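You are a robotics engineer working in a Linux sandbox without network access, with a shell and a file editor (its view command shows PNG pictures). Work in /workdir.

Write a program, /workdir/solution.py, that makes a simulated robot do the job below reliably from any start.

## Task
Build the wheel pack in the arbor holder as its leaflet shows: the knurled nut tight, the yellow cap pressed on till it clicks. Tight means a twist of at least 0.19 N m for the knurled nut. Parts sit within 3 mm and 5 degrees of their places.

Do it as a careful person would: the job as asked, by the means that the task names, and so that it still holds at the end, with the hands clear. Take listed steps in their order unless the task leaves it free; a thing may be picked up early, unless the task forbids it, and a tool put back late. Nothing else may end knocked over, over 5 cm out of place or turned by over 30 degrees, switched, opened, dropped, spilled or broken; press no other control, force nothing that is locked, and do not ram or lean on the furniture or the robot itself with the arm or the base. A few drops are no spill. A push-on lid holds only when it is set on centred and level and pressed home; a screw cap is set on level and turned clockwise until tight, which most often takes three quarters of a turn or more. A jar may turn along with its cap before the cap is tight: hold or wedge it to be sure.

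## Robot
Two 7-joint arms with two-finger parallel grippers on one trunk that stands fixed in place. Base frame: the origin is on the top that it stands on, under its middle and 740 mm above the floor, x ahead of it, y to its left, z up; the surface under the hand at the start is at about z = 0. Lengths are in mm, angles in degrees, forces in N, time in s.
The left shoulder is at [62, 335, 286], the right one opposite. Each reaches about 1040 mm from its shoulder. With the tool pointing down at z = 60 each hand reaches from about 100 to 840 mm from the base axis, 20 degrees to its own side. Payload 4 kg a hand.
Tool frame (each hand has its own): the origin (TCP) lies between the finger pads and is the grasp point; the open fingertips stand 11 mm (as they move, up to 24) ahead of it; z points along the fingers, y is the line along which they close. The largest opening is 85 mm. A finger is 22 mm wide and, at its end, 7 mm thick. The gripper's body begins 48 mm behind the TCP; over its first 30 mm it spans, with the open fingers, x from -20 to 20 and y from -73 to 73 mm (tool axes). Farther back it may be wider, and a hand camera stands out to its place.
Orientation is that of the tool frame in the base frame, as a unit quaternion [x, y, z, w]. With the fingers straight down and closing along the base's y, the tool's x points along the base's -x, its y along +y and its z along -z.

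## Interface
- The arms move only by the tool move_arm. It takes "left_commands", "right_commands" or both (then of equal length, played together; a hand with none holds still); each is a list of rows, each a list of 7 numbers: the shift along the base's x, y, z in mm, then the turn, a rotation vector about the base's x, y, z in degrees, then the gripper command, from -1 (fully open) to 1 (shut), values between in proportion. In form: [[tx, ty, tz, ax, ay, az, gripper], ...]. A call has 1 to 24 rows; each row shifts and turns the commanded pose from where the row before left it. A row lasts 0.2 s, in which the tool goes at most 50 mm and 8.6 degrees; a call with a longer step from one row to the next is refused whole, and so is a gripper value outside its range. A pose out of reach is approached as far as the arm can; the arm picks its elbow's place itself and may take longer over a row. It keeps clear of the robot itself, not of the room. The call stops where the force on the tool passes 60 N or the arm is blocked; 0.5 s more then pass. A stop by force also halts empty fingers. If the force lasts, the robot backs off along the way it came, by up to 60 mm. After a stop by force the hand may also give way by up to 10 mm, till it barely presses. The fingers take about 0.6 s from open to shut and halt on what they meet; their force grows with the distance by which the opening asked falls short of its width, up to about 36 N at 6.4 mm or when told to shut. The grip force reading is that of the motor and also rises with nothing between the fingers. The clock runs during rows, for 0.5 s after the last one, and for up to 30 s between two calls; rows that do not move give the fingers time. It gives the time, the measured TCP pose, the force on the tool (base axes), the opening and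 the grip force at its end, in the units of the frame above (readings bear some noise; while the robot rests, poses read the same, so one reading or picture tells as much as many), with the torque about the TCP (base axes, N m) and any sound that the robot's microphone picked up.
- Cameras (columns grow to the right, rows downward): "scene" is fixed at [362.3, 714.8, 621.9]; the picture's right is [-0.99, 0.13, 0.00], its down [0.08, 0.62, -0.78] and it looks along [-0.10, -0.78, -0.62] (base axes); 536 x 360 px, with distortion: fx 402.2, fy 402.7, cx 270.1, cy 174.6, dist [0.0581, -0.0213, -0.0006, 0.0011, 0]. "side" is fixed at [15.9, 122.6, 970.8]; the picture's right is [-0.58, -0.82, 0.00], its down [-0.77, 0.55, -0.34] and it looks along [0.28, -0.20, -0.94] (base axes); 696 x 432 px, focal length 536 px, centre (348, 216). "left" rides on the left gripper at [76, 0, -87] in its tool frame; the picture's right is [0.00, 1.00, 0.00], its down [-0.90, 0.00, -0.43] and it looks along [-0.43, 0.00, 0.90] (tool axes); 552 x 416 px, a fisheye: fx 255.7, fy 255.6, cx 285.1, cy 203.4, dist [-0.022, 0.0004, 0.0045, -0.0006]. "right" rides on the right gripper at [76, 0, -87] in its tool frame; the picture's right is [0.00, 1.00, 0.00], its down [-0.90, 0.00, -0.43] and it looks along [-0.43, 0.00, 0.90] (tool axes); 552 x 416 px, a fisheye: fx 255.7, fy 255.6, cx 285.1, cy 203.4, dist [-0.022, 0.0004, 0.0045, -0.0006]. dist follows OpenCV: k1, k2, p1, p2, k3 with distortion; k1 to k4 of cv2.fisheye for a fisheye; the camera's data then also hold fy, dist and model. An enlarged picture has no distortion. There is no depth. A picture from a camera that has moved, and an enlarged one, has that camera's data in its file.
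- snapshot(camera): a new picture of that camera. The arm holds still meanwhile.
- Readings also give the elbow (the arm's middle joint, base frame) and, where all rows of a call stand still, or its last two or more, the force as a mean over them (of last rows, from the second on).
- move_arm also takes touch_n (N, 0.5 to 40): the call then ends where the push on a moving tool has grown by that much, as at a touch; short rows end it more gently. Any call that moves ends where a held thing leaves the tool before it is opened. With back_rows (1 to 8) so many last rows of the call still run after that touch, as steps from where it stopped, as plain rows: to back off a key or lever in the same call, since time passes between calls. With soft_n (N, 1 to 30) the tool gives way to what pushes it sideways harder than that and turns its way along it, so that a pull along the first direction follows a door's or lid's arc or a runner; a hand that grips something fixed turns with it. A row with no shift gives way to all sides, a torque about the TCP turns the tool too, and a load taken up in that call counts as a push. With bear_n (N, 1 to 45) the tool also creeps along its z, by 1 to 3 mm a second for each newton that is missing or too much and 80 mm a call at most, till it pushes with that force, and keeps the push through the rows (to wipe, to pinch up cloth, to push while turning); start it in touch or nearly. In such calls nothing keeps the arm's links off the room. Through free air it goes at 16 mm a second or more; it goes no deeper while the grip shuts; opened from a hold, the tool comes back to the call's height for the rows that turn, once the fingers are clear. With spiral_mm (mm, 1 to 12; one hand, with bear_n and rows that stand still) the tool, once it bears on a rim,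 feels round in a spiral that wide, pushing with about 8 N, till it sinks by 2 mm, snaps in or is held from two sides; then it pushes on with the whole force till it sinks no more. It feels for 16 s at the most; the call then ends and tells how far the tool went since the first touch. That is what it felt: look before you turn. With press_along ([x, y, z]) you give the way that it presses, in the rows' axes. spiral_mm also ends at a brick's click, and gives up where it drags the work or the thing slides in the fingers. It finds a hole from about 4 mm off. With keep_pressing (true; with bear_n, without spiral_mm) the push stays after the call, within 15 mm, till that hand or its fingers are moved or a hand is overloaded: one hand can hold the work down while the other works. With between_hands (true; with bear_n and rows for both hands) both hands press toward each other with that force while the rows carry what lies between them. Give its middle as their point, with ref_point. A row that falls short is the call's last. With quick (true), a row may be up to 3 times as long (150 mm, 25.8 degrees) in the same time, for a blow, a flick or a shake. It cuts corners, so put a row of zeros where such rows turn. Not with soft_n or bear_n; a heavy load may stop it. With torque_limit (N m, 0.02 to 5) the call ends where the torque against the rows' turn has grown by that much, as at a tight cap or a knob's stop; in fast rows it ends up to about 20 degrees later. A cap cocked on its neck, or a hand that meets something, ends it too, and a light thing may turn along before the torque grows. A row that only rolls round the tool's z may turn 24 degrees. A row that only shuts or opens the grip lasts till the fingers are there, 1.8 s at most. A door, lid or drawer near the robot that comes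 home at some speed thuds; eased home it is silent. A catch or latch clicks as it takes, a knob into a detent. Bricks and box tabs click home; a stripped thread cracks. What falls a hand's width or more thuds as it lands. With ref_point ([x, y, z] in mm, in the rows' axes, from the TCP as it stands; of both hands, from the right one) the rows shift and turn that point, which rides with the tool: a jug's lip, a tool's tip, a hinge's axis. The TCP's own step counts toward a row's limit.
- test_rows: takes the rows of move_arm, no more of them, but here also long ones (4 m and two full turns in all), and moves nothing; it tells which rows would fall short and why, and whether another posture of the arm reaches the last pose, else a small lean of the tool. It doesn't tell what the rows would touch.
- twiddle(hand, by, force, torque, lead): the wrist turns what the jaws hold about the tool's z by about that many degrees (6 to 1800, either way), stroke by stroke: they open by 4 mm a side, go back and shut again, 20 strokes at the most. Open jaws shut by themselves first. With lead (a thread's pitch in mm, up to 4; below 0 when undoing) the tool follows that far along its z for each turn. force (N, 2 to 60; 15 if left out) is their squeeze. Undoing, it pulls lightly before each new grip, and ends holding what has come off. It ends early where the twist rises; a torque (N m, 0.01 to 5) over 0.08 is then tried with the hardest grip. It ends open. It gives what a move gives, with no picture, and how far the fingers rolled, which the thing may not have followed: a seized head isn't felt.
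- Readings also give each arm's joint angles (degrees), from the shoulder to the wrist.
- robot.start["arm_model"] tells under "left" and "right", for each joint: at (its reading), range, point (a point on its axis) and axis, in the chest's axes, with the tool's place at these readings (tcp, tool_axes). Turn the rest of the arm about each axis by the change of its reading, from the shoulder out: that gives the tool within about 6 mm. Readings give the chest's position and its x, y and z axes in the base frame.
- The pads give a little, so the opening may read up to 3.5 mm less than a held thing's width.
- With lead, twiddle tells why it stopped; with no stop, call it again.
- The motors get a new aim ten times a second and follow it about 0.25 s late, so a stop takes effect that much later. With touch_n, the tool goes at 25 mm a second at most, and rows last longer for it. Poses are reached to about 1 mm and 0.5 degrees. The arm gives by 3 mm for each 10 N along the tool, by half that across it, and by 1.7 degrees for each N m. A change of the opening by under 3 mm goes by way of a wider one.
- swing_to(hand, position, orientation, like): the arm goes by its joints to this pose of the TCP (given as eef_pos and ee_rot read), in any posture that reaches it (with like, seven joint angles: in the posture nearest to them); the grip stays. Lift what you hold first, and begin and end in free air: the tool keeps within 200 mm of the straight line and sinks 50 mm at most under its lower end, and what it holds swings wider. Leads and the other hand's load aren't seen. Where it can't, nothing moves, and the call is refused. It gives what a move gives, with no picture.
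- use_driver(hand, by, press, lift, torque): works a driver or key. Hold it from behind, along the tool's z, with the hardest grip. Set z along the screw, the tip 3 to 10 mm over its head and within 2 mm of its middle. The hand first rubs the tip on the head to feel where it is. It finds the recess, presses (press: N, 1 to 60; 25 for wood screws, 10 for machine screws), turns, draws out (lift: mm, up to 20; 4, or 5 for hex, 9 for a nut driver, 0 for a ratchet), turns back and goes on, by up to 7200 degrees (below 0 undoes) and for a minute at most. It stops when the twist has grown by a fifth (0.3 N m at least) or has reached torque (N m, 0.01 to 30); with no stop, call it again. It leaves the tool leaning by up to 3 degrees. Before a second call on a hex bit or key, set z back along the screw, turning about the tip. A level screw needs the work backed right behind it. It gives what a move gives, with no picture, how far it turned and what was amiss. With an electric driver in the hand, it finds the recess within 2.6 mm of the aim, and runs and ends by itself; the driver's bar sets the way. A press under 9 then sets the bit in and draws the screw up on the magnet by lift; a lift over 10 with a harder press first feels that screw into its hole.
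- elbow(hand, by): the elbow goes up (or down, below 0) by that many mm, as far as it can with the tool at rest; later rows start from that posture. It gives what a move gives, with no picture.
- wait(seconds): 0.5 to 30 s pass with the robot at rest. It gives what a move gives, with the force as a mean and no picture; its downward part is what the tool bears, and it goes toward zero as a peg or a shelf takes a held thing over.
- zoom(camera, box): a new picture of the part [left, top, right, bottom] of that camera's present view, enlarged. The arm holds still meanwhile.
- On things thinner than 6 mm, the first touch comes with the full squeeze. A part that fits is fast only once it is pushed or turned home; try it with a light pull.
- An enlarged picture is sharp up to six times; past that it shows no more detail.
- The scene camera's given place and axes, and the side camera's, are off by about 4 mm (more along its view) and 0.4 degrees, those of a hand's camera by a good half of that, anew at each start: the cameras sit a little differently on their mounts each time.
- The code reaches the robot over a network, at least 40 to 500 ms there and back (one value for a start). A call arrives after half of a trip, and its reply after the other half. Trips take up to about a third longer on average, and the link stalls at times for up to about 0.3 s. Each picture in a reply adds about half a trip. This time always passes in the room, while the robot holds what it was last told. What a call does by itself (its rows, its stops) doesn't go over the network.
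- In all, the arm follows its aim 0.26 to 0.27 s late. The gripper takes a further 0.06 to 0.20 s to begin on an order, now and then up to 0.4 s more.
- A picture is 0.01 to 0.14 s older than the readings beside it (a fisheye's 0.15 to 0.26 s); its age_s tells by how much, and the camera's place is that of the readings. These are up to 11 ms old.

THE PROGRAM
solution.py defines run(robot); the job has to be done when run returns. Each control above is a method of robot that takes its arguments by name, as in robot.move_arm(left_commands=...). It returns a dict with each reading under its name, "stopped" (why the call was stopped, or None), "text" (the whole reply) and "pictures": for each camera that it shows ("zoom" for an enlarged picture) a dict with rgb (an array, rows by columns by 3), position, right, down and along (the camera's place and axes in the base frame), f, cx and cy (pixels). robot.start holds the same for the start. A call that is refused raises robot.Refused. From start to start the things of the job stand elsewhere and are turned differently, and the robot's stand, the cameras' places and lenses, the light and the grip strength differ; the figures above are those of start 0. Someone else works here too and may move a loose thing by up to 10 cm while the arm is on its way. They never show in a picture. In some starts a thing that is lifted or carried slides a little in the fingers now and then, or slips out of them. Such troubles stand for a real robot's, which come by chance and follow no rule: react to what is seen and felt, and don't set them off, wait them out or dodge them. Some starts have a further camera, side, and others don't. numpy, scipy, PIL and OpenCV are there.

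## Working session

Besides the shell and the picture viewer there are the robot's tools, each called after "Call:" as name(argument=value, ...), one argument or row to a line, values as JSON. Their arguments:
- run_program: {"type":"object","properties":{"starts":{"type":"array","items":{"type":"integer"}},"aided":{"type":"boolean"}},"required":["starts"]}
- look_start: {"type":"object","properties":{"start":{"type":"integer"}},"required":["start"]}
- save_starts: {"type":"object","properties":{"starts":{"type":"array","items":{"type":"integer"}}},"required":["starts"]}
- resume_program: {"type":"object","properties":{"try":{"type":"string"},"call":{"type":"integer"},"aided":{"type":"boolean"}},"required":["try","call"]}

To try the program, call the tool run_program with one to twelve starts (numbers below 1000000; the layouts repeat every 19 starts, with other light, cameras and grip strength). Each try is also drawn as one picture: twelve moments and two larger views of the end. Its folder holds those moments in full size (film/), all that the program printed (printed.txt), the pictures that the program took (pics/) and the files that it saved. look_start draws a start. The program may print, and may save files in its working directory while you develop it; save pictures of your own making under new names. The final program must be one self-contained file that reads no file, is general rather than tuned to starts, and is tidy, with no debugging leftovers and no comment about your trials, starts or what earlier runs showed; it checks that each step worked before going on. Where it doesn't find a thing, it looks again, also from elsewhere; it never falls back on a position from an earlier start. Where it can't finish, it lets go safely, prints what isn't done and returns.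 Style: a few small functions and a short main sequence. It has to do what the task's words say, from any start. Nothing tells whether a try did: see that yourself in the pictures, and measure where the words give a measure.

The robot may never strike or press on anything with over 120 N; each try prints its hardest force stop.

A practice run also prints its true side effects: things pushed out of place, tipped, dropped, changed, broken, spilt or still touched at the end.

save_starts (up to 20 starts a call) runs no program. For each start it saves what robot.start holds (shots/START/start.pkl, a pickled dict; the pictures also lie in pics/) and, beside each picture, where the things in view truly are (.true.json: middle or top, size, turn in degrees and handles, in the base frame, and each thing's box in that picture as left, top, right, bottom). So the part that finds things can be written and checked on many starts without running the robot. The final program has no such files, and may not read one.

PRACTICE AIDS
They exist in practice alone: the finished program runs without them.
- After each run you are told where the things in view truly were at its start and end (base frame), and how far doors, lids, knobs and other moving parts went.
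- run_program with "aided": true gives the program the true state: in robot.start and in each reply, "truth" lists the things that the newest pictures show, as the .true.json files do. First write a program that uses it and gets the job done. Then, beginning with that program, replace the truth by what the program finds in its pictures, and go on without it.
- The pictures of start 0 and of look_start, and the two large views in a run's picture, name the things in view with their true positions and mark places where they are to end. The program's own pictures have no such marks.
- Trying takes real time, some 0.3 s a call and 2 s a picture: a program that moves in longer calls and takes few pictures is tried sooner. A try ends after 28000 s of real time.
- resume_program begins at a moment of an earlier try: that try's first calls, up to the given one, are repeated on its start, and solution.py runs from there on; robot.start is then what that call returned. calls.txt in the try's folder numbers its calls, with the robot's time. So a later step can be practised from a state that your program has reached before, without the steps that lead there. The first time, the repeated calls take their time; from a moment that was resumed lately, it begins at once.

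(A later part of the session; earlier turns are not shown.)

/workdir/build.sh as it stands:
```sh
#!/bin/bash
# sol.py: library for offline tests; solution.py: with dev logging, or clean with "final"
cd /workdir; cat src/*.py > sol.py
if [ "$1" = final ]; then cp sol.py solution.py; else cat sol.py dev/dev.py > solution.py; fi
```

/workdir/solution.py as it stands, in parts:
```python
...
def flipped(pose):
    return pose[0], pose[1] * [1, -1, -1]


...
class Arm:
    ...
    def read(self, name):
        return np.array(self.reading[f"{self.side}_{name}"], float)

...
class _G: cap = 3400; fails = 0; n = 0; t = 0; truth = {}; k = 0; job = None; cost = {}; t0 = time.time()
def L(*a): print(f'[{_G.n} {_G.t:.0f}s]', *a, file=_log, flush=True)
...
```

```bash
cd /workdir && cat src/60_plan.py src/70_looking.py
```

```text
# ---------------------------------------------------------------- planning

WALL, BACK, SHELF = -525, 375, (250, 370)  # the work place, from the holder: right wall, back wall, shelf's edge and height
GAPS = ((10, 3, 0), (6, 2.5, 1), (4, 2, 3), (2, 1.5, 7))  # room beside the hand, room under it, and what so little costs
HOVER, OVER_KIT, OVER_ARBOR = 40.0, 150.0, 240.0


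def grown(heights, gap):
    return cv2.dilate(heights, cv2.getStructuringElement(cv2.MORPH_ELLIPSE, (2 * (gap // CELL) + 1,) * 2))


class Room:
    """What the arms have to keep clear of: the heights of the things on the bench, the walls and the shelf."""

    def __init__(self, heights, holder):
        self.heights, self.holder = heights, holder
        self.near = [grown(heights, gap) + under for gap, under, _ in GAPS]
        self.far = grown(heights, 20)

    @cached_property
    def free_spots(self):
        """A few places near the holder at which the bench is clear the farthest around."""
        off = CELLS - self.holder[0]
        free = np.minimum(CELL * ndimage.distance_transform_edt(self.heights == 0), 110) - np.linalg.norm(off, axis=-1) / 20
        free[(CELLS[..., 0] < 190) | (off[..., 0] > 110) | (np.abs(off[..., 1]) > 380) | (np.linalg.norm(off, axis=-1) < 110)] = -np.inf
        best = (free == ndimage.maximum_filter(free, 31)) & (free > 0)
        return CELLS[best][np.argsort(-free[best])[:5]]

    def crowding(self, points):
        """The cost of the little room that there is around these points."""
        cells = cell_of(points)
        return next((cost for heights, (_, _, cost) in zip(self.near, GAPS) if (heights[cells] < points[:, 2]).all()), np.inf)

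    def arm_space(self, arm, joints):
        """How far the arm and its hand stay from the two walls, the shelf, the parked arm and the things on the bench."""
        elbow, wrist, pose = arm.chain(joints)
        links = np.vstack([np.linspace(elbow, wrist, 6), np.linspace(wrist, pose[0], 6)[:3]])
        points = np.vstack([links, placed(pose, hand_skin(OPEN)[::13])])
        girth = 52 * (np.arange(len(points)) < len(links))
        x, y, z = (points - self.holder[0]).T
        parked = np.linalg.norm((points - arm.shoulder * [0.5, -1, 0])[:, :2], axis=1) - 95 + 999 * (z < 200)
        over = z - self.far[cell_of(points)] + 999 * (girth == 0)
        return (np.array([y - WALL, BACK - x, np.maximum(SHELF[0] - x, SHELF[1] - z), parked, over]) - girth).min(1)

    def headroom(self, pose, load):
        points = placed(pose, load)
        return (points[:, 2] - self.far[cell_of(points)]).min()


def joint_margin(joints):
    return np.minimum(joints - JOINT_RANGES[:, 0], JOINT_RANGES[:, 1] - joints).min()


def strain(room, arm, poses):
    """The cost of the arm's postures on a straight way through these poses."""
    joints = [arm.solve(pose) for pose in poses]
    if any(q is None for q in joints) or np.abs(np.diff(joints, axis=0)).max(initial=0) > 45:
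        return np.inf
    margin = min(min(joint_margin(q), abs(q[5]) - 5) for q in joints)
    space = min(room.arm_space(arm, q).min() for q in (joints[0], joints[-1])) if margin > 5 else 0
    if space < 12:
        return np.inf
    return 0.1 * max(25 - margin, 0) + 0.05 * max(40 - space, 0) + 0.01 * abs(joints[0][4]) + 0.02 * max(55 - joints[0][3], 0)


def raised(pose, hold=None):
    """The pose, lifted till the hand and what it holds pass over all that stands on the bench."""
    level = OVER_KIT if hold and hold.part.shape is ARBOR else OVER_ARBOR
    lowest = placed(pose, hold.load(7) if hold else hand_skin(40)[::7])[:, 2].min()
    return shifted(pose, Z * max(level - lowest, 0))


def column(low, hold=None):
    """Poses on the way straight up from this one."""
    return [shifted(low, k * (raised(low, hold)[0] - low[0])) for k in (0, 1 / 3, 2 / 3, 1)]


def stopovers(arm, goal):
    """Postures by which a way may lead: near both its ends, and over the middle of the bench."""
    shifts = [(0, 0, 50), (0, 0, 100), (-90, 0, 0), (-90, 0, 70), (-180, 0, 30), (-40, 120, 30), (-40, -120, 30)]
    near = [arm.solve(shifted(pose, by)) for pose in (arm.pose, goal) for by in shifts]
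    hubs = [arm.solve((np.array([x, 0, z]) + y * arm.outward, tool(0))) for x, y, z in product((300, 200), (100, 250), (330, 420))]
    hubs = [np.r_[hub[:6], end[6]] for hub in hubs for end in (arm.joints, arm.solve(goal))]
    return [joints for joints in near + hubs if joints is not None and joint_margin(joints) > 0]


def steps(start, end, size):
    return np.linspace(start, end, 2 + int(np.abs((end - start) / size).max()))[1:]


def route(room, arm, goal, refused):
    """The shortest free way to the pose, as a list of postures. It takes none of the legs that the robot has refused."""
    load = arm.load()[::3]

    def clearance(joints):
        return np.r_[room.arm_space(arm, joints), room.headroom(arm.chain(joints)[2], load)]

    @lru_cache(maxsize=None)
    def free(a, b):
        return (all(np.abs(postures[[a, b]] - leg).max() > 8 for leg in refused)
                and all((clearance(joints) > needed).all() for joints in steps(postures[a], postures[b], 4)))

    ends = [arm.joints, arm.solve(goal)]
    needed = np.minimum(np.min([clearance(joints) for joints in ends], 0) - 8, 20)
    postures = np.array(ends + [joints for joints in stopovers(arm, goal) if (clearance(joints) > needed).all()])
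    lengths = np.linalg.norm((postures[:, None] - postures) * [1, 1, 1, 1, 0.5, 0.5, 0.3], axis=-1) + 25
    while True:
        toward, way = dijkstra(lengths.T, indices=1, return_predecessors=True)[1], [0]
        if toward[0] < 0:
            raise Failed(f"the {arm.side} arm finds no free way")
        while way[-1] != 1:
            way.append(toward[way[-1]])
        blocked = next((leg for leg in zip(way, way[1:]) if not free(*leg)), None)
        if blocked is None:
            return postures[way]
        lengths[blocked] = np.inf


def travel(room, arm, goal):
    """Swings the arm through free air to the pose."""
    if arm.solve(goal) is None:
        raise Failed(f"the {arm.side} arm does not reach that far")
    refused = []
    while len(refused) < 6:
        way = route(room, arm, goal, refused)
        legs = [(joints, end) for start, end in zip(way, way[1:]) for joints in steps(start, end, np.array([65] * 6 + [170]))]
        for k, (joints, end) in enumerate(legs, 1):
            if not arm.swing(joints, goal if k == len(legs) else arm.chain(joints)[2]):
                refused.append([arm.joints, end])
                break
        else:
            return
    raise Failed(f"the {arm.side} arm finds no way that it can go")


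# ---------------------------------------------------------------- looking around

PARKED = np.array([0, -15, 0, 50, 0, 70, 0.0])
ROWS = (((250, 0), (400, 12)), ((200, -15), (330, 5), (430, 25)))  # two sets of stations for overviews: the tool's x and lean
LIKELY, SURE = 0.3, 0.42  # the scores from which a find is worth a closer look, and from which it counts


class Job:
    """What is known of the work place."""

    def __init__(self, robot):
        self.arms = [Arm(robot, "left"), Arm(robot, "right")]  # the one at work comes first
        self.parts = kit()
        self.holder = np.array([300.0, 100, 0]), np.eye(3)  # till it is seen, the walls are taken to be near
        self.ground = self.heights = np.full(CELLS.shape[:2], 200, np.float32)
        self.surveys = 0

    def room(self, *without):
        return Room(np.maximum(self.heights, part_heights(part for part in self.known if part not in without)), self.holder)

    @property
    def known(self):
        return [part for part in self.parts if part.pose is not None]

    @property
    def stack(self):
        return [part for part in self.parts if part.fitted]


def park(job, arm):
    if np.abs(arm.joints - PARKED).max() > 10:
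        travel(job.room(), arm, arm.chain(PARKED)[2])


def go(job, arm, pose):
    """Takes the arm to a pose in free air, with the other one out of its way."""
    job.arms.sort(key=lambda other: other is not arm)
    park(job, job.arms[1])
    travel(job.room(), arm, pose)


def overviews(job, stations):
    """Wide views of the bench from these stations (x, y, lean), each by the arm that it suits."""
    room, views = job.room(), []
    for x, y, lean in stations:
        pose = np.array([x, y, 300.0]), tool(0, lean)
        costs = [strain(room, arm, [pose]) + 1.5 * k for k, arm in enumerate(job.arms)]
        if min(costs) < np.inf:
            arm = job.arms[int(np.argmin(costs))]
            go(job, arm, pose)
            views.append(arm.view(placed(pose, np.array([14, 0, 300])), 180))
    return views


def looking(point, azimuth, lean, off, height=345):
    """The tool's pose from which the camera, at that height, sees the point by so many degrees off the tool's z."""
    axes = tool(azimuth, lean)
    sight = axes @ turn(Y, -off)[:, 2]
    return point + sight * (height - point[2]) / sight[2] - axes @ CAMERA, axes


def viewpoints(job, arm, point, slope, without=()):
    """For each bearing from which the arm can look at the point at that slope: the cost, and the tool's pose."""
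    room, everything, found = job.room(*without), job.room(), {}
    for bearing, height in product(range(0, 360, 20), (350, 400)):
        for pose in looking(point, bearing, 20 - slope, 20, height), looking(point, bearing + 180, slope - 5, -5, height):
            sight = np.linspace(point, placed(pose, CAMERA), 60)[4:]
            cost = strain(everything, arm, [pose]) + height / 100 + 0.01 * angle(pose[1][:, 2], -Z)
            if cost < np.inf and everything.headroom(pose, hand_skin(OPEN)[::5]) > 25 and placed(pose, hand_skin(OPEN))[:, 2].min() > 225:
                cost += 4 * (room.near[0][cell_of(sight)] > sight[:, 2]).any() + np.abs(arm.solve(pose) - arm.joints).max() / 300
                found[bearing] = min(found.get(bearing, (np.inf,)), (cost, pose), key=lambda choice: choice[0])
    return found


def close_views(job, arm, point, radius, slope=28, without=()):
    """Two enlarged views of what lies around the point, from well apart."""
    found = viewpoints(job, arm, point, slope, without)
    if len(found) < 2:
        raise Failed(f"the {arm.side} camera cannot get there")
    pair = min(product(found, found), key=lambda ab: found[ab[0]][0] + found[ab[1]][0] + 4 * (heading(ab[0] - ab[1])[0] + 0.6) ** 2)
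    arm.grip(OPEN)
    views = []
    for bearing in sorted(pair, key=lambda bearing: np.abs(arm.solve(found[bearing][1]) - arm.joints).max()):
        go(job, arm, found[bearing][1])
        views.append(arm.view(point, radius))
    return views


def measure_holder(job, arm):
    """Each arm measures the holder for itself, and with that the mount of its camera."""
    point, views = job.holder[0] + 30 * Z, []
    ahead = np.degrees(np.arctan2(*(point - arm.shoulder)[1::-1]))
    for azimuth, lean, off in ((-110, 0, 20), (0, 10, -5), (110, 0, 20), (55, 0, 20), (-55, 0, 20), (0, -10, 20)):
        pose = looking(point, ahead + azimuth, lean, off)
        if strain(job.room(), arm, [pose]) < np.inf:
            go(job, arm, pose)
            views.append(arm.view(point, 80))
        measured = calibrate(views, job.holder) if len(views) >= 3 else None
        if measured:
            arm.holder, arm.mount = measured
            return
    raise Failed("the holder does not show well enough to measure it")


def locate_holder(job):
    for arm in job.arms:
        park(job, arm)
    views = []
    for stations in ([(300, 90, 5), (300, -70, 5)], [(400, 0, 10), (250, 0, 0)], [(320, 240, 5), (320, -220, 5)]):
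        views += overviews(job, stations)
        pose, score = find_holder(views)
        if score > 0.45:
            job.holder = pose
            for arm in list(job.arms):
                measure_holder(job, arm)
            job.holder = job.arms[0].holder
            return
    raise Failed("the holder was not found")


def sweep(job, near=None):
    """Overviews in rows across the bench, from other stations after each survey; or only of the stretch near a point."""
    rows = ROWS[job.surveys % 2]
    places = job.holder[0][1] + np.arange(-385, 560, 110) + 35 * (job.surveys % 3)
    if near is not None:
        places = sorted(sorted(places, key=lambda y: abs(y - near[1]))[:3])
    stations = [(x, y, lean) for k, y in enumerate(places) for x, lean in rows[::(-1) ** k]]
    return overviews(job, stations if job.arms[0].side == "right" else stations[::-1])


def survey(job):
    """Looks over the whole bench for the loose parts and for what stands in the way."""
    views = sweep(job)
    job.ground, job.surveys = ground_heights(views, job.holder), job.surveys + 1
    loose = [part for part in job.parts if not part.fitted]
    for part in loose:
        part.lose()
    for part in sorted(loose, key=lambda part: (-max(part.shape.radius, 20), part.colour in ("grey", "black"), part.colour)):
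        pose, score = find(views, part, job.known, job.ground)
        part.pose = pose if score > LIKELY else None
    job.heights = bench_heights(views, job.ground, job.known)


def middle_of(part, pose=None):
    """The part's middle, and the radius around it that a picture has to show."""
    shape = part.shape
    return placed(pose or part.pose, (shape.low + shape.high) / 2 * Z), np.hypot(shape.radius, (shape.high - shape.low) / 2) + 20


def inspect(job, arm, part):
    """Measures the part's pose from near by."""
    views = close_views(job, arm, *middle_of(part), slope=36 if part.shape is ARBOR else 28, without=[part])
    fits = [fit_near(views, part, part.pose[0]), rated(views, part, polished(views, part.shape, [part.pose]))]
    pose, score = max(fits, key=lambda fit: fit[1])
    if score < SURE - 0.07 * (part.shape is ARBOR):
        part.missed.append(part.pose[0])
        part.lose(part.pose[0])
        raise Failed(f"the {part.name} is not where it was seen")
    if part.shape.symmetric and angle(pose[1][:, 2], part.pose[1][:, 2]) > 90:
        pose = flipped(pose)
    part.pose = refine(views, part.shape, pose, reaches=(0.7, 0.5, 0.5, 0.4))[0]
    if part.shape is ARBOR:
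        part.pose = foot_pose(views, part.pose)


def on_holder(arm, part, height, yaw=0):
    """The part's pose on the holder, at that height over its seat."""
    return arm.holder[0] + (part.seat + height) * Z, arm.holder[1] @ turn(Z, yaw)


def check_seat(job, part, height):
    """Looks whether the part is on the holder, at that height over its seat. Gives its pose there, or None."""
    seat = on_holder(job.arms[0], part, height)
    views = close_views(job, job.arms[0], *middle_of(part, seat), slope=38, without=job.stack)
    poses = [shifted(seat, z * Z) for z in (0, -2, 2)]
    pose, score = rated(views, part, best_fit(views, part.shape, poses, reaches=(2, 1.5, 1, 1, 0.7, 0.7), freedom=np.eye(6)[:3]))
    return pose if score > LIKELY and np.linalg.norm(pose[0] - seat[0]) < 2.9 else None


def seated(job, part):
    part.pose = check_seat(job, part, part.loose)
    part.fitted = part.pose is not None
    return part.fitted


def look_on_pack(job, part):
    """Looks for a part that has stuck on its way to its seat, or has fallen onto the pack. Gives whether it is there."""
    arm, fits = job.arms[0], []
    views = close_views(job, arm, arm.holder[0] + 150 * Z, 120, slope=45, without=job.stack)
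    masks, near = [view.mask(part.colour) for view in views], np.linalg.norm(CELLS - arm.holder[0], axis=-1) < 40
    for floor in np.arange(max(part.seat + part.shape.low - 45, 25), ARBOR_TOP, 18):
        seeds = peaks(views, masks, floor + 15, part.shape.radius, 2, near)
        fits += [fit_near(views, part, seed, floor) for seed in [arm.holder[0], *seeds]]
    pose, score = max(fits, key=lambda fit: fit[1])
    if score > SURE:
        part.pose, part.fitted = pose, np.linalg.norm(pose[0] - on_holder(arm, part, part.loose)[0]) < 2.9
    return score > SURE


def relocate(job, part):
    """Looks for a lost part: on the pack if it was over it, around the place where it was lost, then everywhere."""
    last, part.last = part.last, None
    if last is not None:
        if np.linalg.norm((last - job.holder[0])[:2]) < 45 and (seated(job, part) or look_on_pack(job, part)):
            return
        pose, score = find(sweep(job, last), part, job.known, job.ground)
        if score > SURE + 0.08:
            part.pose = pose
            return
    survey(job)
    if part.pose is None and not (part.tried and look_on_pack(job, part)):
        raise Failed(f"the {part.name} was not found")
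```

```bash
cd /workdir && cat src/75_grips.py src/80_job.py
```

```text
# ---------------------------------------------------------------- choosing a grip

LEANS = (0, 15, 30, 40, 48, 56, 70, 80, 90, -15, -30, -45, -60, -75, -90)  # of the tool against the part's axis
OVERTURNED = (100, 110, 125, 140, 180, -100, -110, -125, -140)


@dataclass(eq=False)
class Plan:
    """A way to pick a part up."""
    pose: tuple  # of the tool as it grips
    hold: Hold
    opening: float  # with which the fingers come
    cost: float
    arm: Arm = None
    direct: bool = False  # whether it leads straight to the holder

    @property
    def hover(self):
        return shifted(self.pose, -HOVER * self.pose[1][:, 2])

    def resembles(self, other):
        return np.linalg.norm(self.pose[0] - other.pose[0]) < 10 and np.linalg.norm(turn_vector(self.pose[1] @ other.pose[1].T)) < 25


def round_grasps(part, leans):
    """The ways to grip the part across its axis from one side, as plans in the part's own frame."""
    for (rank, (radius, low, high)), lean in product(enumerate(part.bands), leans):
        axes, tip, line = tool(0, lean), tip_depth(2 * radius), np.outer(np.arange(low + 0.25, high, 0.5), Z)
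        heights = (20, 26, 34, 44, 52, 60, 92, 100) if high - low > 50 else np.arange(high + 3, low, -3)[:7]
        shifts = [(0, 0), (0, 3), (0, 6), (0, 9)] if abs(lean) > 15 else [(0, 3), (0, 9)] + [(5, 3), (-5, 3)] * (lean == 0)
        for height, (aside, depth), gap in product(heights, shifts, (6, 3.5)):
            pose, opening = (height * Z + axes @ [aside, 0, depth - tip], axes), min(2 * (radius + gap), OPEN)
            x, _, z = placed(inverse(pose), line).T
            contact = 0.5 * ((np.abs(x) < 10) & (z < tip - 1) & (z > tip - 36)).sum()
            skin = placed(inverse(pose), part.shape.skin[::3])
            if contact >= 4.5 and not in_hand(skin, 2 * radius, 3) and not in_hand(skin, opening, 3):
                weak = 0.4 * max(min(10, high - low - 1) - contact, 0) + 0.04 * max(18 - contact, 0) + (9 - depth) * abs(axes[0, 2]) / 5
                cost = weak + abs(aside) / 4 + 3 * rank + 0.01 * abs(lean) + (lean < 0) + 2 * (gap < 6)
                yield Plan(pose, Hold(part, inverse(pose), 2 * radius), opening, cost)


def end_grasps(part):
    """The ways to grip a small part by its two ends, which frees one that has rolled against something."""
    shape, axes = part.shape, np.array([Y, Z, X]).T
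    width = shape.high - shape.low
    if shape.radius <= 30 and shape is not ARBOR:
        for aside, short, gap in product((0, 6, -6), (0, 0.4 * shape.radius), (6, 3.5)):
            pose = axes @ [aside, 0, -short - tip_depth(width)], axes
            yield Plan(pose, Hold(part, inverse(pose), width), width + 2 * gap, 6 + abs(aside) / 4 + short / 6 + 2 * (gap < 6))


def ways_to_grip(part, grasps):
    """These grasps from all sides, the likeliest first."""
    ends = [part.pose, flipped(part.pose)] if part.reversible else [part.pose]
    sides = [(azimuth, (centre, axes @ turn(Z, azimuth))) for centre, axes in ends for azimuth in range(0, 360, 10)]
    ways = []
    for grasp, (azimuth, side) in product(grasps, sides):
        pose, hold = compose(side, grasp.pose), grasp.hold
        tilt = np.degrees(np.arccos(min(abs(pose[1][2, 2]), 1)))
        if tilt < 72 and pose[1][2, 2] < 0:
            cost = grasp.cost + 0.02 * tilt + 3 * pose[1][2, 1] ** 2
            if part.shape is ARBOR:
                hold = replace(hold, pose=compose(hold.pose, (0 * Z, turn(Z, -azimuth % 90))))
                lever = np.linalg.norm((placed(pose, 12 * Z) - placed(part.pose, BALANCE * Z))[:2])
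                cost += 0.1 * max(lever - 8, 0) + 0.3 * max(lever - 22, 0)
            ways.append(Plan(pose, hold, grasp.opening, cost))
    return sorted(ways, key=lambda way: way.cost)


def plan_grip(room, arms, part, grasps, onward):
    """The cheapest plan to pick the part up, or None. onward(arm, hold) gives the cost of what is to follow."""
    best, least, known = None, np.inf, {}
    for way in ways_to_grip(part, grasps):
        if way.cost > least:
            break
        pose, fingers = way.pose, hand_skin(way.opening)
        cost = way.cost + room.crowding(placed(pose, np.vstack([fingers, hand_skin(way.hold.width)])))
        if cost >= least:
            continue
        cost += max(room.crowding(placed(shifted(pose, -back * pose[1][:, 2]), fingers)) for back in (15, HOVER)) / 2
        cost += 6 * sum(way.resembles(other) for other in part.tried)
        for arm in arms:
            key, total = (arm, way.hold.pose[0].tobytes(), way.hold.pose[1].tobytes()), cost + 0.5 * (arm is not arms[0])
            if total + known.get(key, 0) < least:
                total += strain(room, arm, column(pose, way.hold))
                if total < least and strain(room, arm, column(way.hover)) < np.inf:
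                    known[key] = known[key] if key in known else onward(arm, way.hold)
                    if total + known[key] < least:
                        least = total + known[key]
                        best = replace(way, cost=least, arm=arm)
    return best


def placing(room, arm, hold, places):
    """Of these poses for the held part the one that suits the arm best: its cost, and the tool's pose there."""
    best = np.inf, None
    for place in places:
        pose = compose(place, inverse(hold.pose))
        cost = strain(room, arm, column(pose, hold)) if pose[1][2, 2] < 0.1 else np.inf
        if cost < best[0]:
            cost += room.crowding(placed(pose, np.vstack([hand_skin(hold.width), hand_skin(hold.release)])))
            cost += np.abs(arm.solve(pose) - arm.joints).max() / 200 if arm.hold else 0
            best = min(best, (cost, pose), key=lambda choice: choice[0])
    return best


def fitting(room, stack, arm, hold):
    """The best way to bring the held part as far down to its seat as the hand can go: its cost, and the tool's pose."""
    part = hold.part
    points = np.vstack([np.zeros((1, 3))] + [other.shape.skin[::5] + other.seat * Z for other in stack])
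    way = part.mouth - part.seat - part.shape.low
    for height in [part.loose] if part.loose else np.arange(0, way - 3.5, 2):
        near = placed(hold.pose, points - (part.seat + height) * Z)
        if not in_hand(near, hold.width, 4) and not in_hand(near, hold.release, 4):
            yaws = range(0, 360, 90 if part.shape is ARBOR else 15)
            cost, pose = placing(room, arm, hold, [on_holder(arm, part, height, yaw) for yaw in yaws])
            return cost + 0.06 * max(height - 15, 0) + max(9 - way + height, 0), pose
    return np.inf, None


def handy(arm, place):
    """Whether the arm can come at a part in this pose from its upper end."""
    axis = place[1][:, 2]
    return axis[2] > 0.5 or (axis[0] < 0.1 and 350 < np.linalg.norm(place[0] + 200 * axis + 240 * Z - arm.shoulder) < 600)


def setting_down(room, arm, hold):
    """The best way to set the held part on a free spot, upright if it can be: its cost, and the tool's pose."""
    shape, own = hold.part.shape, hold.pose[1]
    upright = np.degrees(np.arctan2(own[0, 2], -own[2, 2])) if abs(own[1, 2]) < 0.5 else 0
    for tilt, drop in ((0, 0), (97, 0)) if shape is ARBOR else ((0, 0), (25, 0), (90, 0), (90, 4)):
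        turns = [tool(azimuth, upright - tilt * np.sign(upright)) @ own for azimuth in range(0, 360, 30)]
        places = [(spot + Z * (shape.depth(axes[:, 2]) + drop), axes) for spot in room.free_spots for axes in turns]
        cost, pose = placing(room, arm, hold, [place for place in places
                                               if handy(arm, place) and room.crowding(placed(place, shape.skin[::23]) + 4 * Z) == 0])
        if pose is not None:
            return cost + tilt / 30, pose
    return np.inf, None


def grip_to_move(job, part):
    """A plan by which the part can be set down in a better place or position."""
    room = job.room(part)
    grasps = [*round_grasps(part, LEANS if part.reversible else LEANS + OVERTURNED), *end_grasps(part)]
    return plan_grip(room, job.arms, part, grasps, lambda arm, hold: setting_down(room, arm, hold)[0])


def grip_to_fit(job, part):
    """A plan that leads straight to the holder, unless it is much easier to set the part down first."""
    beside = job.room(part, *job.stack)
    direct = plan_grip(job.room(part), job.arms, part, round_grasps(part, LEANS),
                       lambda arm, hold: fitting(beside, job.stack, arm, hold)[0])
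    detour = None if direct and direct.cost < 12 else grip_to_move(job, part)
    if detour and (not direct or detour.cost + 4 * (1 + len(part.tried)) < direct.cost):
        return detour
    return direct and replace(direct, direct=True)


def walled_in(job, part):
    """Whether the part lies where it will be hard to grip once the parts before it are on the holder."""
    if part.pose is None or np.linalg.norm((part.pose[0] - job.holder[0])[:2]) > 90:
        return False
    later, count = copy(job), job.parts.index(part)
    later.parts = [replace(p, pose=on_holder(job.arms[0], p, 0), fitted=True) for p in job.parts[:count]] + job.parts[count:]
    plan = grip_to_fit(later, part)
    return not (plan and plan.direct and plan.cost < 7)


# ---------------------------------------------------------------- handling the parts

TOUCH = 7.0
DOWN = [0, 0, -1]


def holds_part(arm):
    return abs(arm.read("grip_width") - arm.hold.width + 1) < 3


def lift(arm):
    high = raised(arm.pose, arm.hold)
    if high[0][2] > arm.pose[0][2] + 15:
        arm.move(high, step=15)


def let_go(arm):
    """Opens the fingers a little and takes the hand straight up."""
    opening, arm.hold = max(arm.hold.release if arm.hold else 0, arm.read("grip_width") + 8), None
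    arm.grip(opening)
    lift(arm)


def pick(job, part, choose):
    """Measures the part from near by, and picks it up by the plan that choose(job, part) gives."""
    plan = choose(job, part)
    inspect(job, plan.arm if plan else min(job.arms, key=lambda arm: np.linalg.norm(arm.shoulder - part.pose[0])), part)
    plan = choose(job, part)
    if plan is None:
        part.lose()
        raise Failed(f"there is no room to grip the {part.name}")
    part.tried.append(plan)
    grip(job, plan.arm, part, plan)
    part.lose()
    part.missed.clear()
    plan.arm.move(shifted(plan.arm.pose, 20 * Z), step=4)
    lift(plan.arm)
    measure_hold(plan.arm)
    return plan


def grip(job, arm, part, plan):
    """Comes down over the part, looks at it once more, and shuts the fingers on it."""
    arm.grip(plan.opening)
    go(job, arm, raised(plan.hover))
    if arm.settle(plan.hover, touch_n=TOUCH):
        raise Failed(f"the hand met something over the {part.name}")
    pose, score = refine([arm.view(*middle_of(part))], part.shape, part.pose, reaches=(3, 2, 1, 1, 0.7), freedom=np.eye(6)[:2])
    if score < 0.25:
        raise Failed(f"the {part.name} has moved")
    goal = shifted(plan.pose, pose[0] - part.pose[0])
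    stopped = any(arm.move(shifted(goal, -back * goal[1][:, 2]), step=2.5, touch_n=TOUCH) for back in (25, 12))
    if (stopped or arm.settle(goal, step=2.5, touch_n=TOUCH)) and np.linalg.norm(arm.pose[0] - goal[0]) > 3.5:
        raise Failed(f"the hand met something beside the {part.name}")
    arm.grip(0)
    centre = placed(inverse(arm.pose), placed(goal, plan.hold.pose[0]))
    arm.hold, arm.clicked = replace(plan.hold, pose=(centre * [1, 0, 1], plan.hold.pose[1])), False
    if not holds_part(arm):
        arm.hold = None
        arm.grip(plan.opening)
        raise Failed(f"the fingers did not get the {part.name}")


def measure_hold(arm):
    """Looks how the part sits in the fingers. Gives by how much that has changed."""
    hold = arm.hold
    view = arm.view(*middle_of(hold.part, compose(arm.pose, hold.pose)))
    if not holds_part(arm):
        raise Failed(f"the {hold.part.name} slipped out")
    hand = compose(view.given, inverse(arm.camera))
    pose, score, change = between_pads(view, hold.part.shape, hand, compose(hand, hold.pose))
    if score < 0.25:
        raise Failed(f"the {hold.part.name} does not show clearly in the fingers")
    centre, axes = compose(inverse(hand), pose)
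    hold.pose = centre * [1, 0, 1], axes
    return change


def at_height(hold, pose, height):
    """The tool's pose, shifted up or down till the held part's lower end is at that height."""
    return shifted(pose, Z * (height - placed(compose(pose, hold.pose), hold.part.shape.low * Z)[2]))


def bring_over(job, arm, height):
    """Holds the part upright at that height over the holder. Gives the lowest pose to which the hand can take it."""
    hold = arm.hold
    for _ in range(4):
        low = fitting(job.room(*job.stack), job.stack, arm, hold)[1]
        if low is None:
            raise Failed(f"the {hold.part.name} needs another grip")
        place, over = compose(low, hold.pose), at_height(hold, low, height)
        if np.linalg.norm((over[0] - arm.pose[0])[:2]) > 15 or np.linalg.norm(turn_vector(over[1] @ arm.pose[1].T)) > 8:
            lift(arm)
            go(job, arm, raised(low, hold))
        stopped = arm.move(over, touch_n=TOUCH)
        if measure_hold(arm) < 3 and not stopped:
            return compose(place, inverse(hold.pose))
    raise Failed(f"the {hold.part.name} keeps sliding in the fingers")


def slide_down(arm, level, free):
    """Lowers the tool to that height in steps, giving way to what guides the part, till it is there or stays stuck."""
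    stalls = 0
    for _ in range(30):
        height, push = arm.pose[0][2], (arm.read("force") - free)[:2]
        if height < level + 0.8 or stalls == 2 or not holds_part(arm):
            return
        way = np.r_[0.13 * push * (np.linalg.norm(push) > 2), max(level - height, -12), 0, 0, 0]
        stalls = stalls + 1 if arm.play([way / 4] * 4, touch_n=TOUCH) and arm.pose[0][2] > height - 1.5 else 0


def feel_for_fit(arm, way):
    """Bears lightly on the held part, and twists it by that many degrees about its axis or, with none, moves it in a spiral."""
    if way:
        axis = (compose(arm.pose, arm.hold.pose)[0] - arm.pose[0]).tolist()
        count = min(abs(way), 24)
        arm.play([[0, 0, 0, 0, 0, way / count]] * count, bear_n=8, press_along=DOWN, ref_point=axis, torque_limit=0.25)
    else:
        arm.play([np.zeros(6)], bear_n=8, press_along=DOWN, spiral_mm=4)


def insert(job, arm):
    """Brings the held part onto the holder, feels for the fit if it does not go at once, and lets go of it there."""
    hold, part, clear = arm.hold, arm.hold.part, (ARBOR_TOP if job.stack else SOCKET_TOP) + 10
    for ways in ((10, -20), (22, -44)) if part.shape is ARBOR else ((0,), (0,)):
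        low = bring_over(job, arm, clear)
        level = low[0][2] - 7 * bool(part.loose)
        entered = max(at_height(hold, low, part.mouth - (10 if part.shape is ARBOR else 5))[0][2], low[0][2] + 1)
        free = arm.read("force")
        arm.settle(at_height(hold, low, part.mouth + 4), step=4, touch_n=TOUCH)
        slide_down(arm, level, free)
        for way in ways:
            if arm.pose[0][2] > entered and holds_part(arm):
                feel_for_fit(arm, way)
                slide_down(arm, level, free)
        passed = part.loose and arm.pose[0][2] < level + 0.8
        if arm.pose[0][2] <= entered and not passed:
            part.lose(job.holder[0])
            return let_go(arm)
        arm.move(at_height(hold, arm.pose, clear), step=8)
    if passed and part.shape.symmetric:
        hold.pose = flipped(hold.pose)
        raise Failed(f"the {part.name} does not catch this way up")
    raise Failed(f"the {part.name} does not go on")


def set_down(job, arm):
    """Sets the held part on a free spot."""
    hold, room = arm.hold, job.room()
    low = setting_down(room, arm, hold)[1]
    if low is None:
        low = room.free_spots[0] + Z * (2 - (hold.load() @ tool(0)[2]).min()), tool(0)
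    go(job, arm, raised(low, hold))
    if not arm.move(shifted(low, 12 * Z), touch_n=TOUCH):
        arm.settle(low, step=1.5, touch_n=TOUCH)
    hold.part.pose = compose(arm.pose, hold.pose)
    let_go(arm)


def free_hand(job, arm):
    """Takes the hand up and clear; what it still holds is set down."""
    if arm.hold and arm.read("grip_width") < 3:
        arm.hold.part.lose(arm.pose[0])
        arm.hold = None
    lift(arm)
    if arm.hold:
        set_down(job, arm)


# ---------------------------------------------------------------- the job

PITCH, TIGHT = 1.75, 0.3  # of the arbor's thread (mm); the twist to which the nut is done up (N m)


def fit(job, part):
    """Brings the part onto the holder from wherever it is."""
    if part.pose is None:
        relocate(job, part)
    if part.fitted:
        return
    plan = pick(job, part, grip_to_fit)
    if not plan.direct:
        raise Failed(f"the {part.name} needs another grip")
    insert(job, plan.arm)
    if not seated(job, part):
        raise Failed(f"the {part.name} is not on its seat")


def move_aside(job, part):
    if part.pose is None and part.last is not None:
        relocate(job, part)
    if walled_in(job, part):
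        set_down(job, pick(job, part, grip_to_move).arm)


def make_room(job):
    """Moves away the parts that the growing pack would wall in."""
    for part in job.parts[2:]:
        with suppress(Failed):
            persist(job, 3, move_aside, part)


def stand_over(job, opening, height):
    """Takes the hand, pointing down and so far open, down the arbor's axis till its fingertips are at that height."""
    arm, room = job.arms[0], job.room()
    poses = [(arm.holder[0] + Z * (height + tip_depth(opening)), tool(azimuth)) for azimuth in range(0, 360, 15)]
    pose = min(poses, key=lambda pose: strain(room, arm, [pose]) + abs(arm.solve(pose)[6]) / 90)
    arm.grip(opening)
    go(job, arm, raised(pose))
    if arm.settle(shifted(pose, Z * max(ARBOR_TOP + 8 - height, 0)), touch_n=TOUCH) or arm.settle(pose, step=3, touch_n=TOUCH):
        raise Failed("the hand met something over the arbor")
    return arm


def tighten(job, nut):
    """Runs the nut down its thread from above, and proves its twist with a slow turn."""
    arm = stand_over(job, 46, nut.pose[0][2] - 3)
    start, left = arm.pose[0][2], nut.pose[0][2] - nut.seat
    for _ in range(6):
        if arm.call("twiddle", by=1800, lead=PITCH, force=15, torque=TIGHT) or start - arm.pose[0][2] > left + 3:
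            break
    nut.pose = shifted(nut.pose, -Z * min(start - arm.pose[0][2], left))
    arm.grip(0)
    tight = "torque" in (arm.play([[0, 0, 0, 0, 0, -0.4]] * 24, torque_limit=0.25) or "")
    let_go(arm)
    if not (tight and check_seat(job, nut, 0)):
        raise Failed("the nut is not tight on the bush")
    nut.loose = 0


def press(job, cap):
    """Presses on the cap with the shut fingertips, a little harder each time, till it clicks."""
    arm = stand_over(job, 0, cap.pose[0][2] + cap.shape.high + 6)
    for force in (18, 28, 38):
        arm.move(shifted(arm.pose, -18 * Z), step=1, touch_n=force)
        if arm.clicked:
            break
    lift(arm)
    if not (arm.clicked and check_seat(job, cap, 0)):
        raise Failed("the cap did not click")
    cap.loose = 0


def persist(job, tries, step, *arguments):
    """Does the step; where it fails, frees the hand and starts it over."""
    for left in reversed(range(tries)):
        try:
            free_hand(job, job.arms[0])
            return step(job, *arguments)
        except Failed as failure:
            print(f"{failure}".capitalize() + ".")
            if not left:
                raise


def withdraw(job):
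    """Parks both arms with empty hands. A part that finds no way to a free spot is set down where it is."""
    arm = job.arms[0]
    with suppress(Failed):
        free_hand(job, arm)
    if arm.hold:
        arm.move(at_height(arm.hold, arm.pose, 0), touch_n=TOUCH)
        let_go(arm)
    for arm in job.arms:
        with suppress(Failed):
            park(job, arm)


def run(robot):
    job = Job(robot)
    arbor, *rings, nut, cap = job.parts
    try:
        persist(job, 2, locate_holder)
        persist(job, 2, survey)
        make_room(job)
        persist(job, 12, fit, arbor)
        make_room(job)
        for part in rings + [nut]:
            persist(job, 12, fit, part)
        persist(job, 3, tighten, nut)
        persist(job, 12, fit, cap)
        persist(job, 2, press, cap)
        print("The wheel pack is built.")
    except Failed:
        print("Not done:", ", ".join(part.name for part in job.parts if part.loose or not part.fitted))
    withdraw(job)
```

```bash
cd /workdir && cat > dev/patch.py <<'E'
_insp, _flip = inspect, [True]
def inspect(job, arm, part):
    _insp(job, arm, part)
    if part.name == 'knurled nut' and _flip[0]:
        _flip[0] = False; part.pose = flipped(part.pose); L('TWIST nut belief flipped')
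_G.cap = 4200
E
./build.sh && python -c "import ast;ast.parse(open('solution.py').read())" && ls resume.txt dev; df -h /workdir | tail -1; free -g; nproc
```

```text
dev:
dev.py
patch.py
/dev/vda        252G  4.3G   77G   6% /
               total        used        free      shared  buff/cache   available
Mem:               3           0           3           0           0           3
Swap:              0           0           0
2ls: cannot access 'resume.txt': No such file or directory
```

Call:
run_program(
  starts=[73,56,39,43],
  aided=true,
)

```text
start 73: the program ran to its end; ended at 1669 s after 671 calls; force stops 0; side effects: none; picture: runs/022_start73/film.png
truly, at the start (base frame, mm): wheel arbor middle [307.0, 222.0, 104.0], turned 128.0 degrees; blue spacer middle [439.0, 147.0, 8.0], turned -1.0 degrees; wide grinding wheel middle [213.0, -121.0, 30.0], turned -107.0 degrees; black spacer middle [246.0, 163.0, 15.0], turned 11.0 degrees; narrow grinding wheel middle [310.0, -77.0, 28.0], turned -107.0 degrees; red spacer middle [347.0, 142.0, 21.0], turned 87.0 degrees; cup grinding wheel middle [368.0, -163.0, 38.0], turned -107.0 degrees; brass bush middle [524.0, 385.0, 14.0], turned -7.0 degrees; knurled nut middle [363.0, 41.0, 20.0], turned 87.0 degrees; thread cap middle [189.0, 158.0, 9.0], turned 30.0 degrees; wheel carton middle [674.0, 268.0, 440.0], turned -86.0 degrees; wheel carton middle [678.0, 135.0, 440.0], turned -94.0 degrees; spacer board middle [332.0, 285.0, 13.0], turned -84.0 degrees; wheel pack leaflet middle [603.0, 33.0, 133.0], turned -84.0 degrees; wheel carton middle [682.0, 400.0, 440.0], turned -90.0 degrees; long hose middle [440.0, 465.0, 51.0], turned -90.0 degrees
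truly, at the end (base frame, mm): wheel arbor middle [365.0, 90.0, 114.0], turned 178.0 degrees; blue spacer middle [365.0, 90.0, 72.0], turned -18.0 degrees; wide grinding wheel middle [365.0, 90.0, 85.0], turned -93.0 degrees; black spacer middle [365.0, 90.0, 103.0], turned -168.0 degrees; narrow grinding wheel middle [365.0, 90.0, 119.0], turned -121.0 degrees; red spacer middle [365.0, 90.0, 132.0], turned 102.0 degrees; cup grinding wheel middle [365.0, 90.0, 155.0], turned -58.0 degrees; brass bush middle [365.0, 90.0, 161.0], turned -58.0 degrees; knurled nut middle [365.0, 90.0, 184.0], turned 110.0 degrees; thread cap middle [365.0, 90.0, 204.0], turned -10.0 degrees
The wide wheel slipped out.
The knurled nut does not catch this way up.
The wheel pack is built.
calls 671 sim 1669s real 1965s mem 548

start 56: the program ran to its end; ended at 1553 s after 628 calls; force stops 0; side effects: none; picture: runs/022_start56/film.png
truly, at the start (base frame, mm): wheel arbor middle [532.0, 261.0, 92.0], turned 178.0 degrees; blue spacer middle [214.0, 0.0, 8.0], turned -120.0 degrees; wide grinding wheel middle [303.0, -250.0, 30.0], turned -88.0 degrees; black spacer middle [507.0, 131.0, 19.0], turned 14.0 degrees; narrow grinding wheel middle [380.0, -177.0, 28.0], turned -88.0 degrees; red spacer middle [260.0, 302.0, 9.0], turned -23.0 degrees; cup grinding wheel middle [462.0, -239.0, 38.0], turned -88.0 degrees; brass bush middle [203.0, 75.0, 14.0], turned 28.0 degrees; knurled nut middle [329.0, -72.0, 17.0], turned 139.0 degrees; thread cap middle [201.0, -273.0, 9.0], turned -170.0 degrees; wheel carton middle [678.0, 35.0, 440.0], turned -94.0 degrees; wheel carton middle [674.0, 168.0, 440.0], turned -86.0 degrees; wheel pack leaflet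 middle [629.0, -10.0, 133.0], turned -90.0 degrees; wheel carton middle [682.0, 300.0, 440.0], turned -90.0 degrees; wheel board middle [381.0, -212.0, 15.0], turned -88.0 degrees; spacer board middle [370.0, 180.0, 13.0], turned -90.0 degrees
truly, at the end (base frame, mm): wheel arbor middle [365.0, -10.0, 114.0], turned 178.0 degrees; blue spacer middle [365.0, -10.0, 72.0], turned -98.0 degrees; wide grinding wheel middle [365.0, -10.0, 85.0], turned -75.0 degrees; black spacer middle [365.0, -10.0, 103.0], turned 39.0 degrees; narrow grinding wheel middle [365.0, -10.0, 119.0], turned -114.0 degrees; red spacer middle [365.0, -10.0, 132.0], turned -50.0 degrees; cup grinding wheel middle [365.0, -10.0, 155.0], turned -86.0 degrees; brass bush middle [365.0, -10.0, 161.0], turned -16.0 degrees; knurled nut middle [365.0, -10.0, 184.0], turned 168.0 degrees; thread cap middle [365.0, -10.0, 204.0], turned -99.0 degrees
There is no room to grip the knurled nut.
The wheel pack is built.
calls 628 sim 1553s real 1815s mem 721

start 39: the program ran to its end; ended at 1494 s after 639 calls; force stops 0; side effects: none; picture: runs/022_start39/film.png
truly, at the start (base frame, mm): wheel arbor middle [397.0, 259.0, 92.0], turned 50.0 degrees; blue spacer middle [250.0, 56.0, 8.0], turned 150.0 degrees; wide grinding wheel middle [158.0, -177.0, 30.0], turned -108.0 degrees; black spacer middle [201.0, 160.0, 12.0], turned -104.0 degrees; narrow grinding wheel middle [255.0, -135.0, 28.0], turned -108.0 degrees; red spacer middle [488.0, 88.0, 21.0], turned -127.0 degrees; cup grinding wheel middle [312.0, -221.0, 38.0], turned -108.0 degrees; brass bush middle [442.0, -47.0, 14.0], turned 118.0 degrees; knurled nut middle [477.0, 9.0, 8.0], turned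 -91.0 degrees; thread cap middle [139.0, -95.0, 21.0], turned -133.0 degrees; wheel carton middle [674.0, 168.0, 440.0], turned -86.0 degrees; wheel carton middle [678.0, 35.0, 440.0], turned -94.0 degrees; spacer board middle [365.0, 155.0, 13.0], turned -90.0 degrees; wheel pack leaflet middle [626.0, -21.0, 133.0], turned -90.0 degrees; wheel carton middle [682.0, 300.0, 440.0], turned -90.0 degrees; wheel board middle [245.0, -168.0, 15.0], turned -108.0 degrees
truly, at the end (base frame, mm): wheel arbor middle [365.0, -10.0, 114.0], turned -2.0 degrees; blue spacer middle [365.0, -10.0, 72.0], turned 106.0 degrees; wide grinding wheel middle [365.0, -10.0, 85.0], turned -74.0 degrees; black spacer middle [365.0, -10.0, 103.0], turned -137.0 degrees; narrow grinding wheel middle [365.0, -10.0, 119.0], turned -88.0 degrees; red spacer middle [365.0, -10.0, 132.0], turned -136.0 degrees; cup grinding wheel middle [365.0, -10.0, 155.0], turned -53.0 degrees; brass bush middle [365.0, -10.0, 161.0], turned 157.0 degrees; knurled nut middle [365.0, -10.0, 184.0], turned -66.0 degrees; thread cap middle [365.0, -10.0, 204.0], turned -82.0 degrees
The knurled nut needs another grip.
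The knurled nut does not catch this way up.
The wheel pack is built.
calls 639 sim 1494s real 1902s mem 530

start 43: the program ran to its end; ended at 1716 s after 656 calls; force stops 0; side effects: none; picture: runs/022_start43/film.png
truly, at the start (base frame, mm): wheel arbor middle [214.0, 133.0, 92.0], turned -63.0 degrees; blue spacer middle [491.0, 167.0, 8.0], turned -102.0 degrees; wide grinding wheel middle [241.0, -137.0, 30.0], turned -91.0 degrees; black spacer middle [278.0, 381.0, 18.0], turned -170.0 degrees; narrow grinding wheel middle [322.0, -68.0, 28.0], turned -91.0 degrees; red spacer middle [216.0, 247.0, 9.0], turned 125.0 degrees; cup grinding wheel middle [401.0, -134.0, 38.0], turned -91.0 degrees; brass bush middle [379.0, 161.0, 14.0], turned -146.0 degrees; knurled nut middle [285.0, 23.0, 8.0], turned -88.0 degrees; thread cap middle [357.0, 5.0, 9.0], turned 152.0 degrees; wheel pack leaflet middle [629.0, 90.0, 133.0], turned -90.0 degrees; spacer board middle [382.0, 289.0, 13.0], turned -89.0 degrees; wheel carton middle [678.0, 135.0, 440.0], turned -94.0 degrees; wheel carton middle [674.0, 268.0, 440.0], turned -86.0 degrees; wheel board middle [321.0, -103.0, 15.0], turned -91.0 degrees; long hose middle [440.0, 465.0, 51.0], turned -90.0 degrees
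truly, at the end (base frame, mm): wheel arbor middle [365.0, 90.0, 114.0], turned -92.0 degrees; blue spacer middle [365.0, 90.0, 72.0], turned -116.0 degrees; wide grinding wheel middle [365.0, 90.0, 85.0], turned -65.0 degrees; black spacer middle [365.0, 90.0, 103.0], turned 113.0 degrees; narrow grinding wheel middle [365.0, 90.0, 119.0], turned -95.0 degrees; red spacer middle [365.0, 90.0, 132.0], turned 73.0 degrees; cup grinding wheel middle [365.0, 90.0, 155.0], turned -53.0 degrees; brass bush middle [365.0, 90.0, 161.0], turned -178.0 degrees; knurled nut middle [365.0, 90.0, 184.0], turned 59.0 degrees; thread cap middle [365.0, 90.0, 204.0], turned 172.0 degrees
The knurled nut needs another grip.
The knurled nut does not catch this way up.
The wheel pack is built.
calls 656 sim 1716s real 2004s mem 549
```

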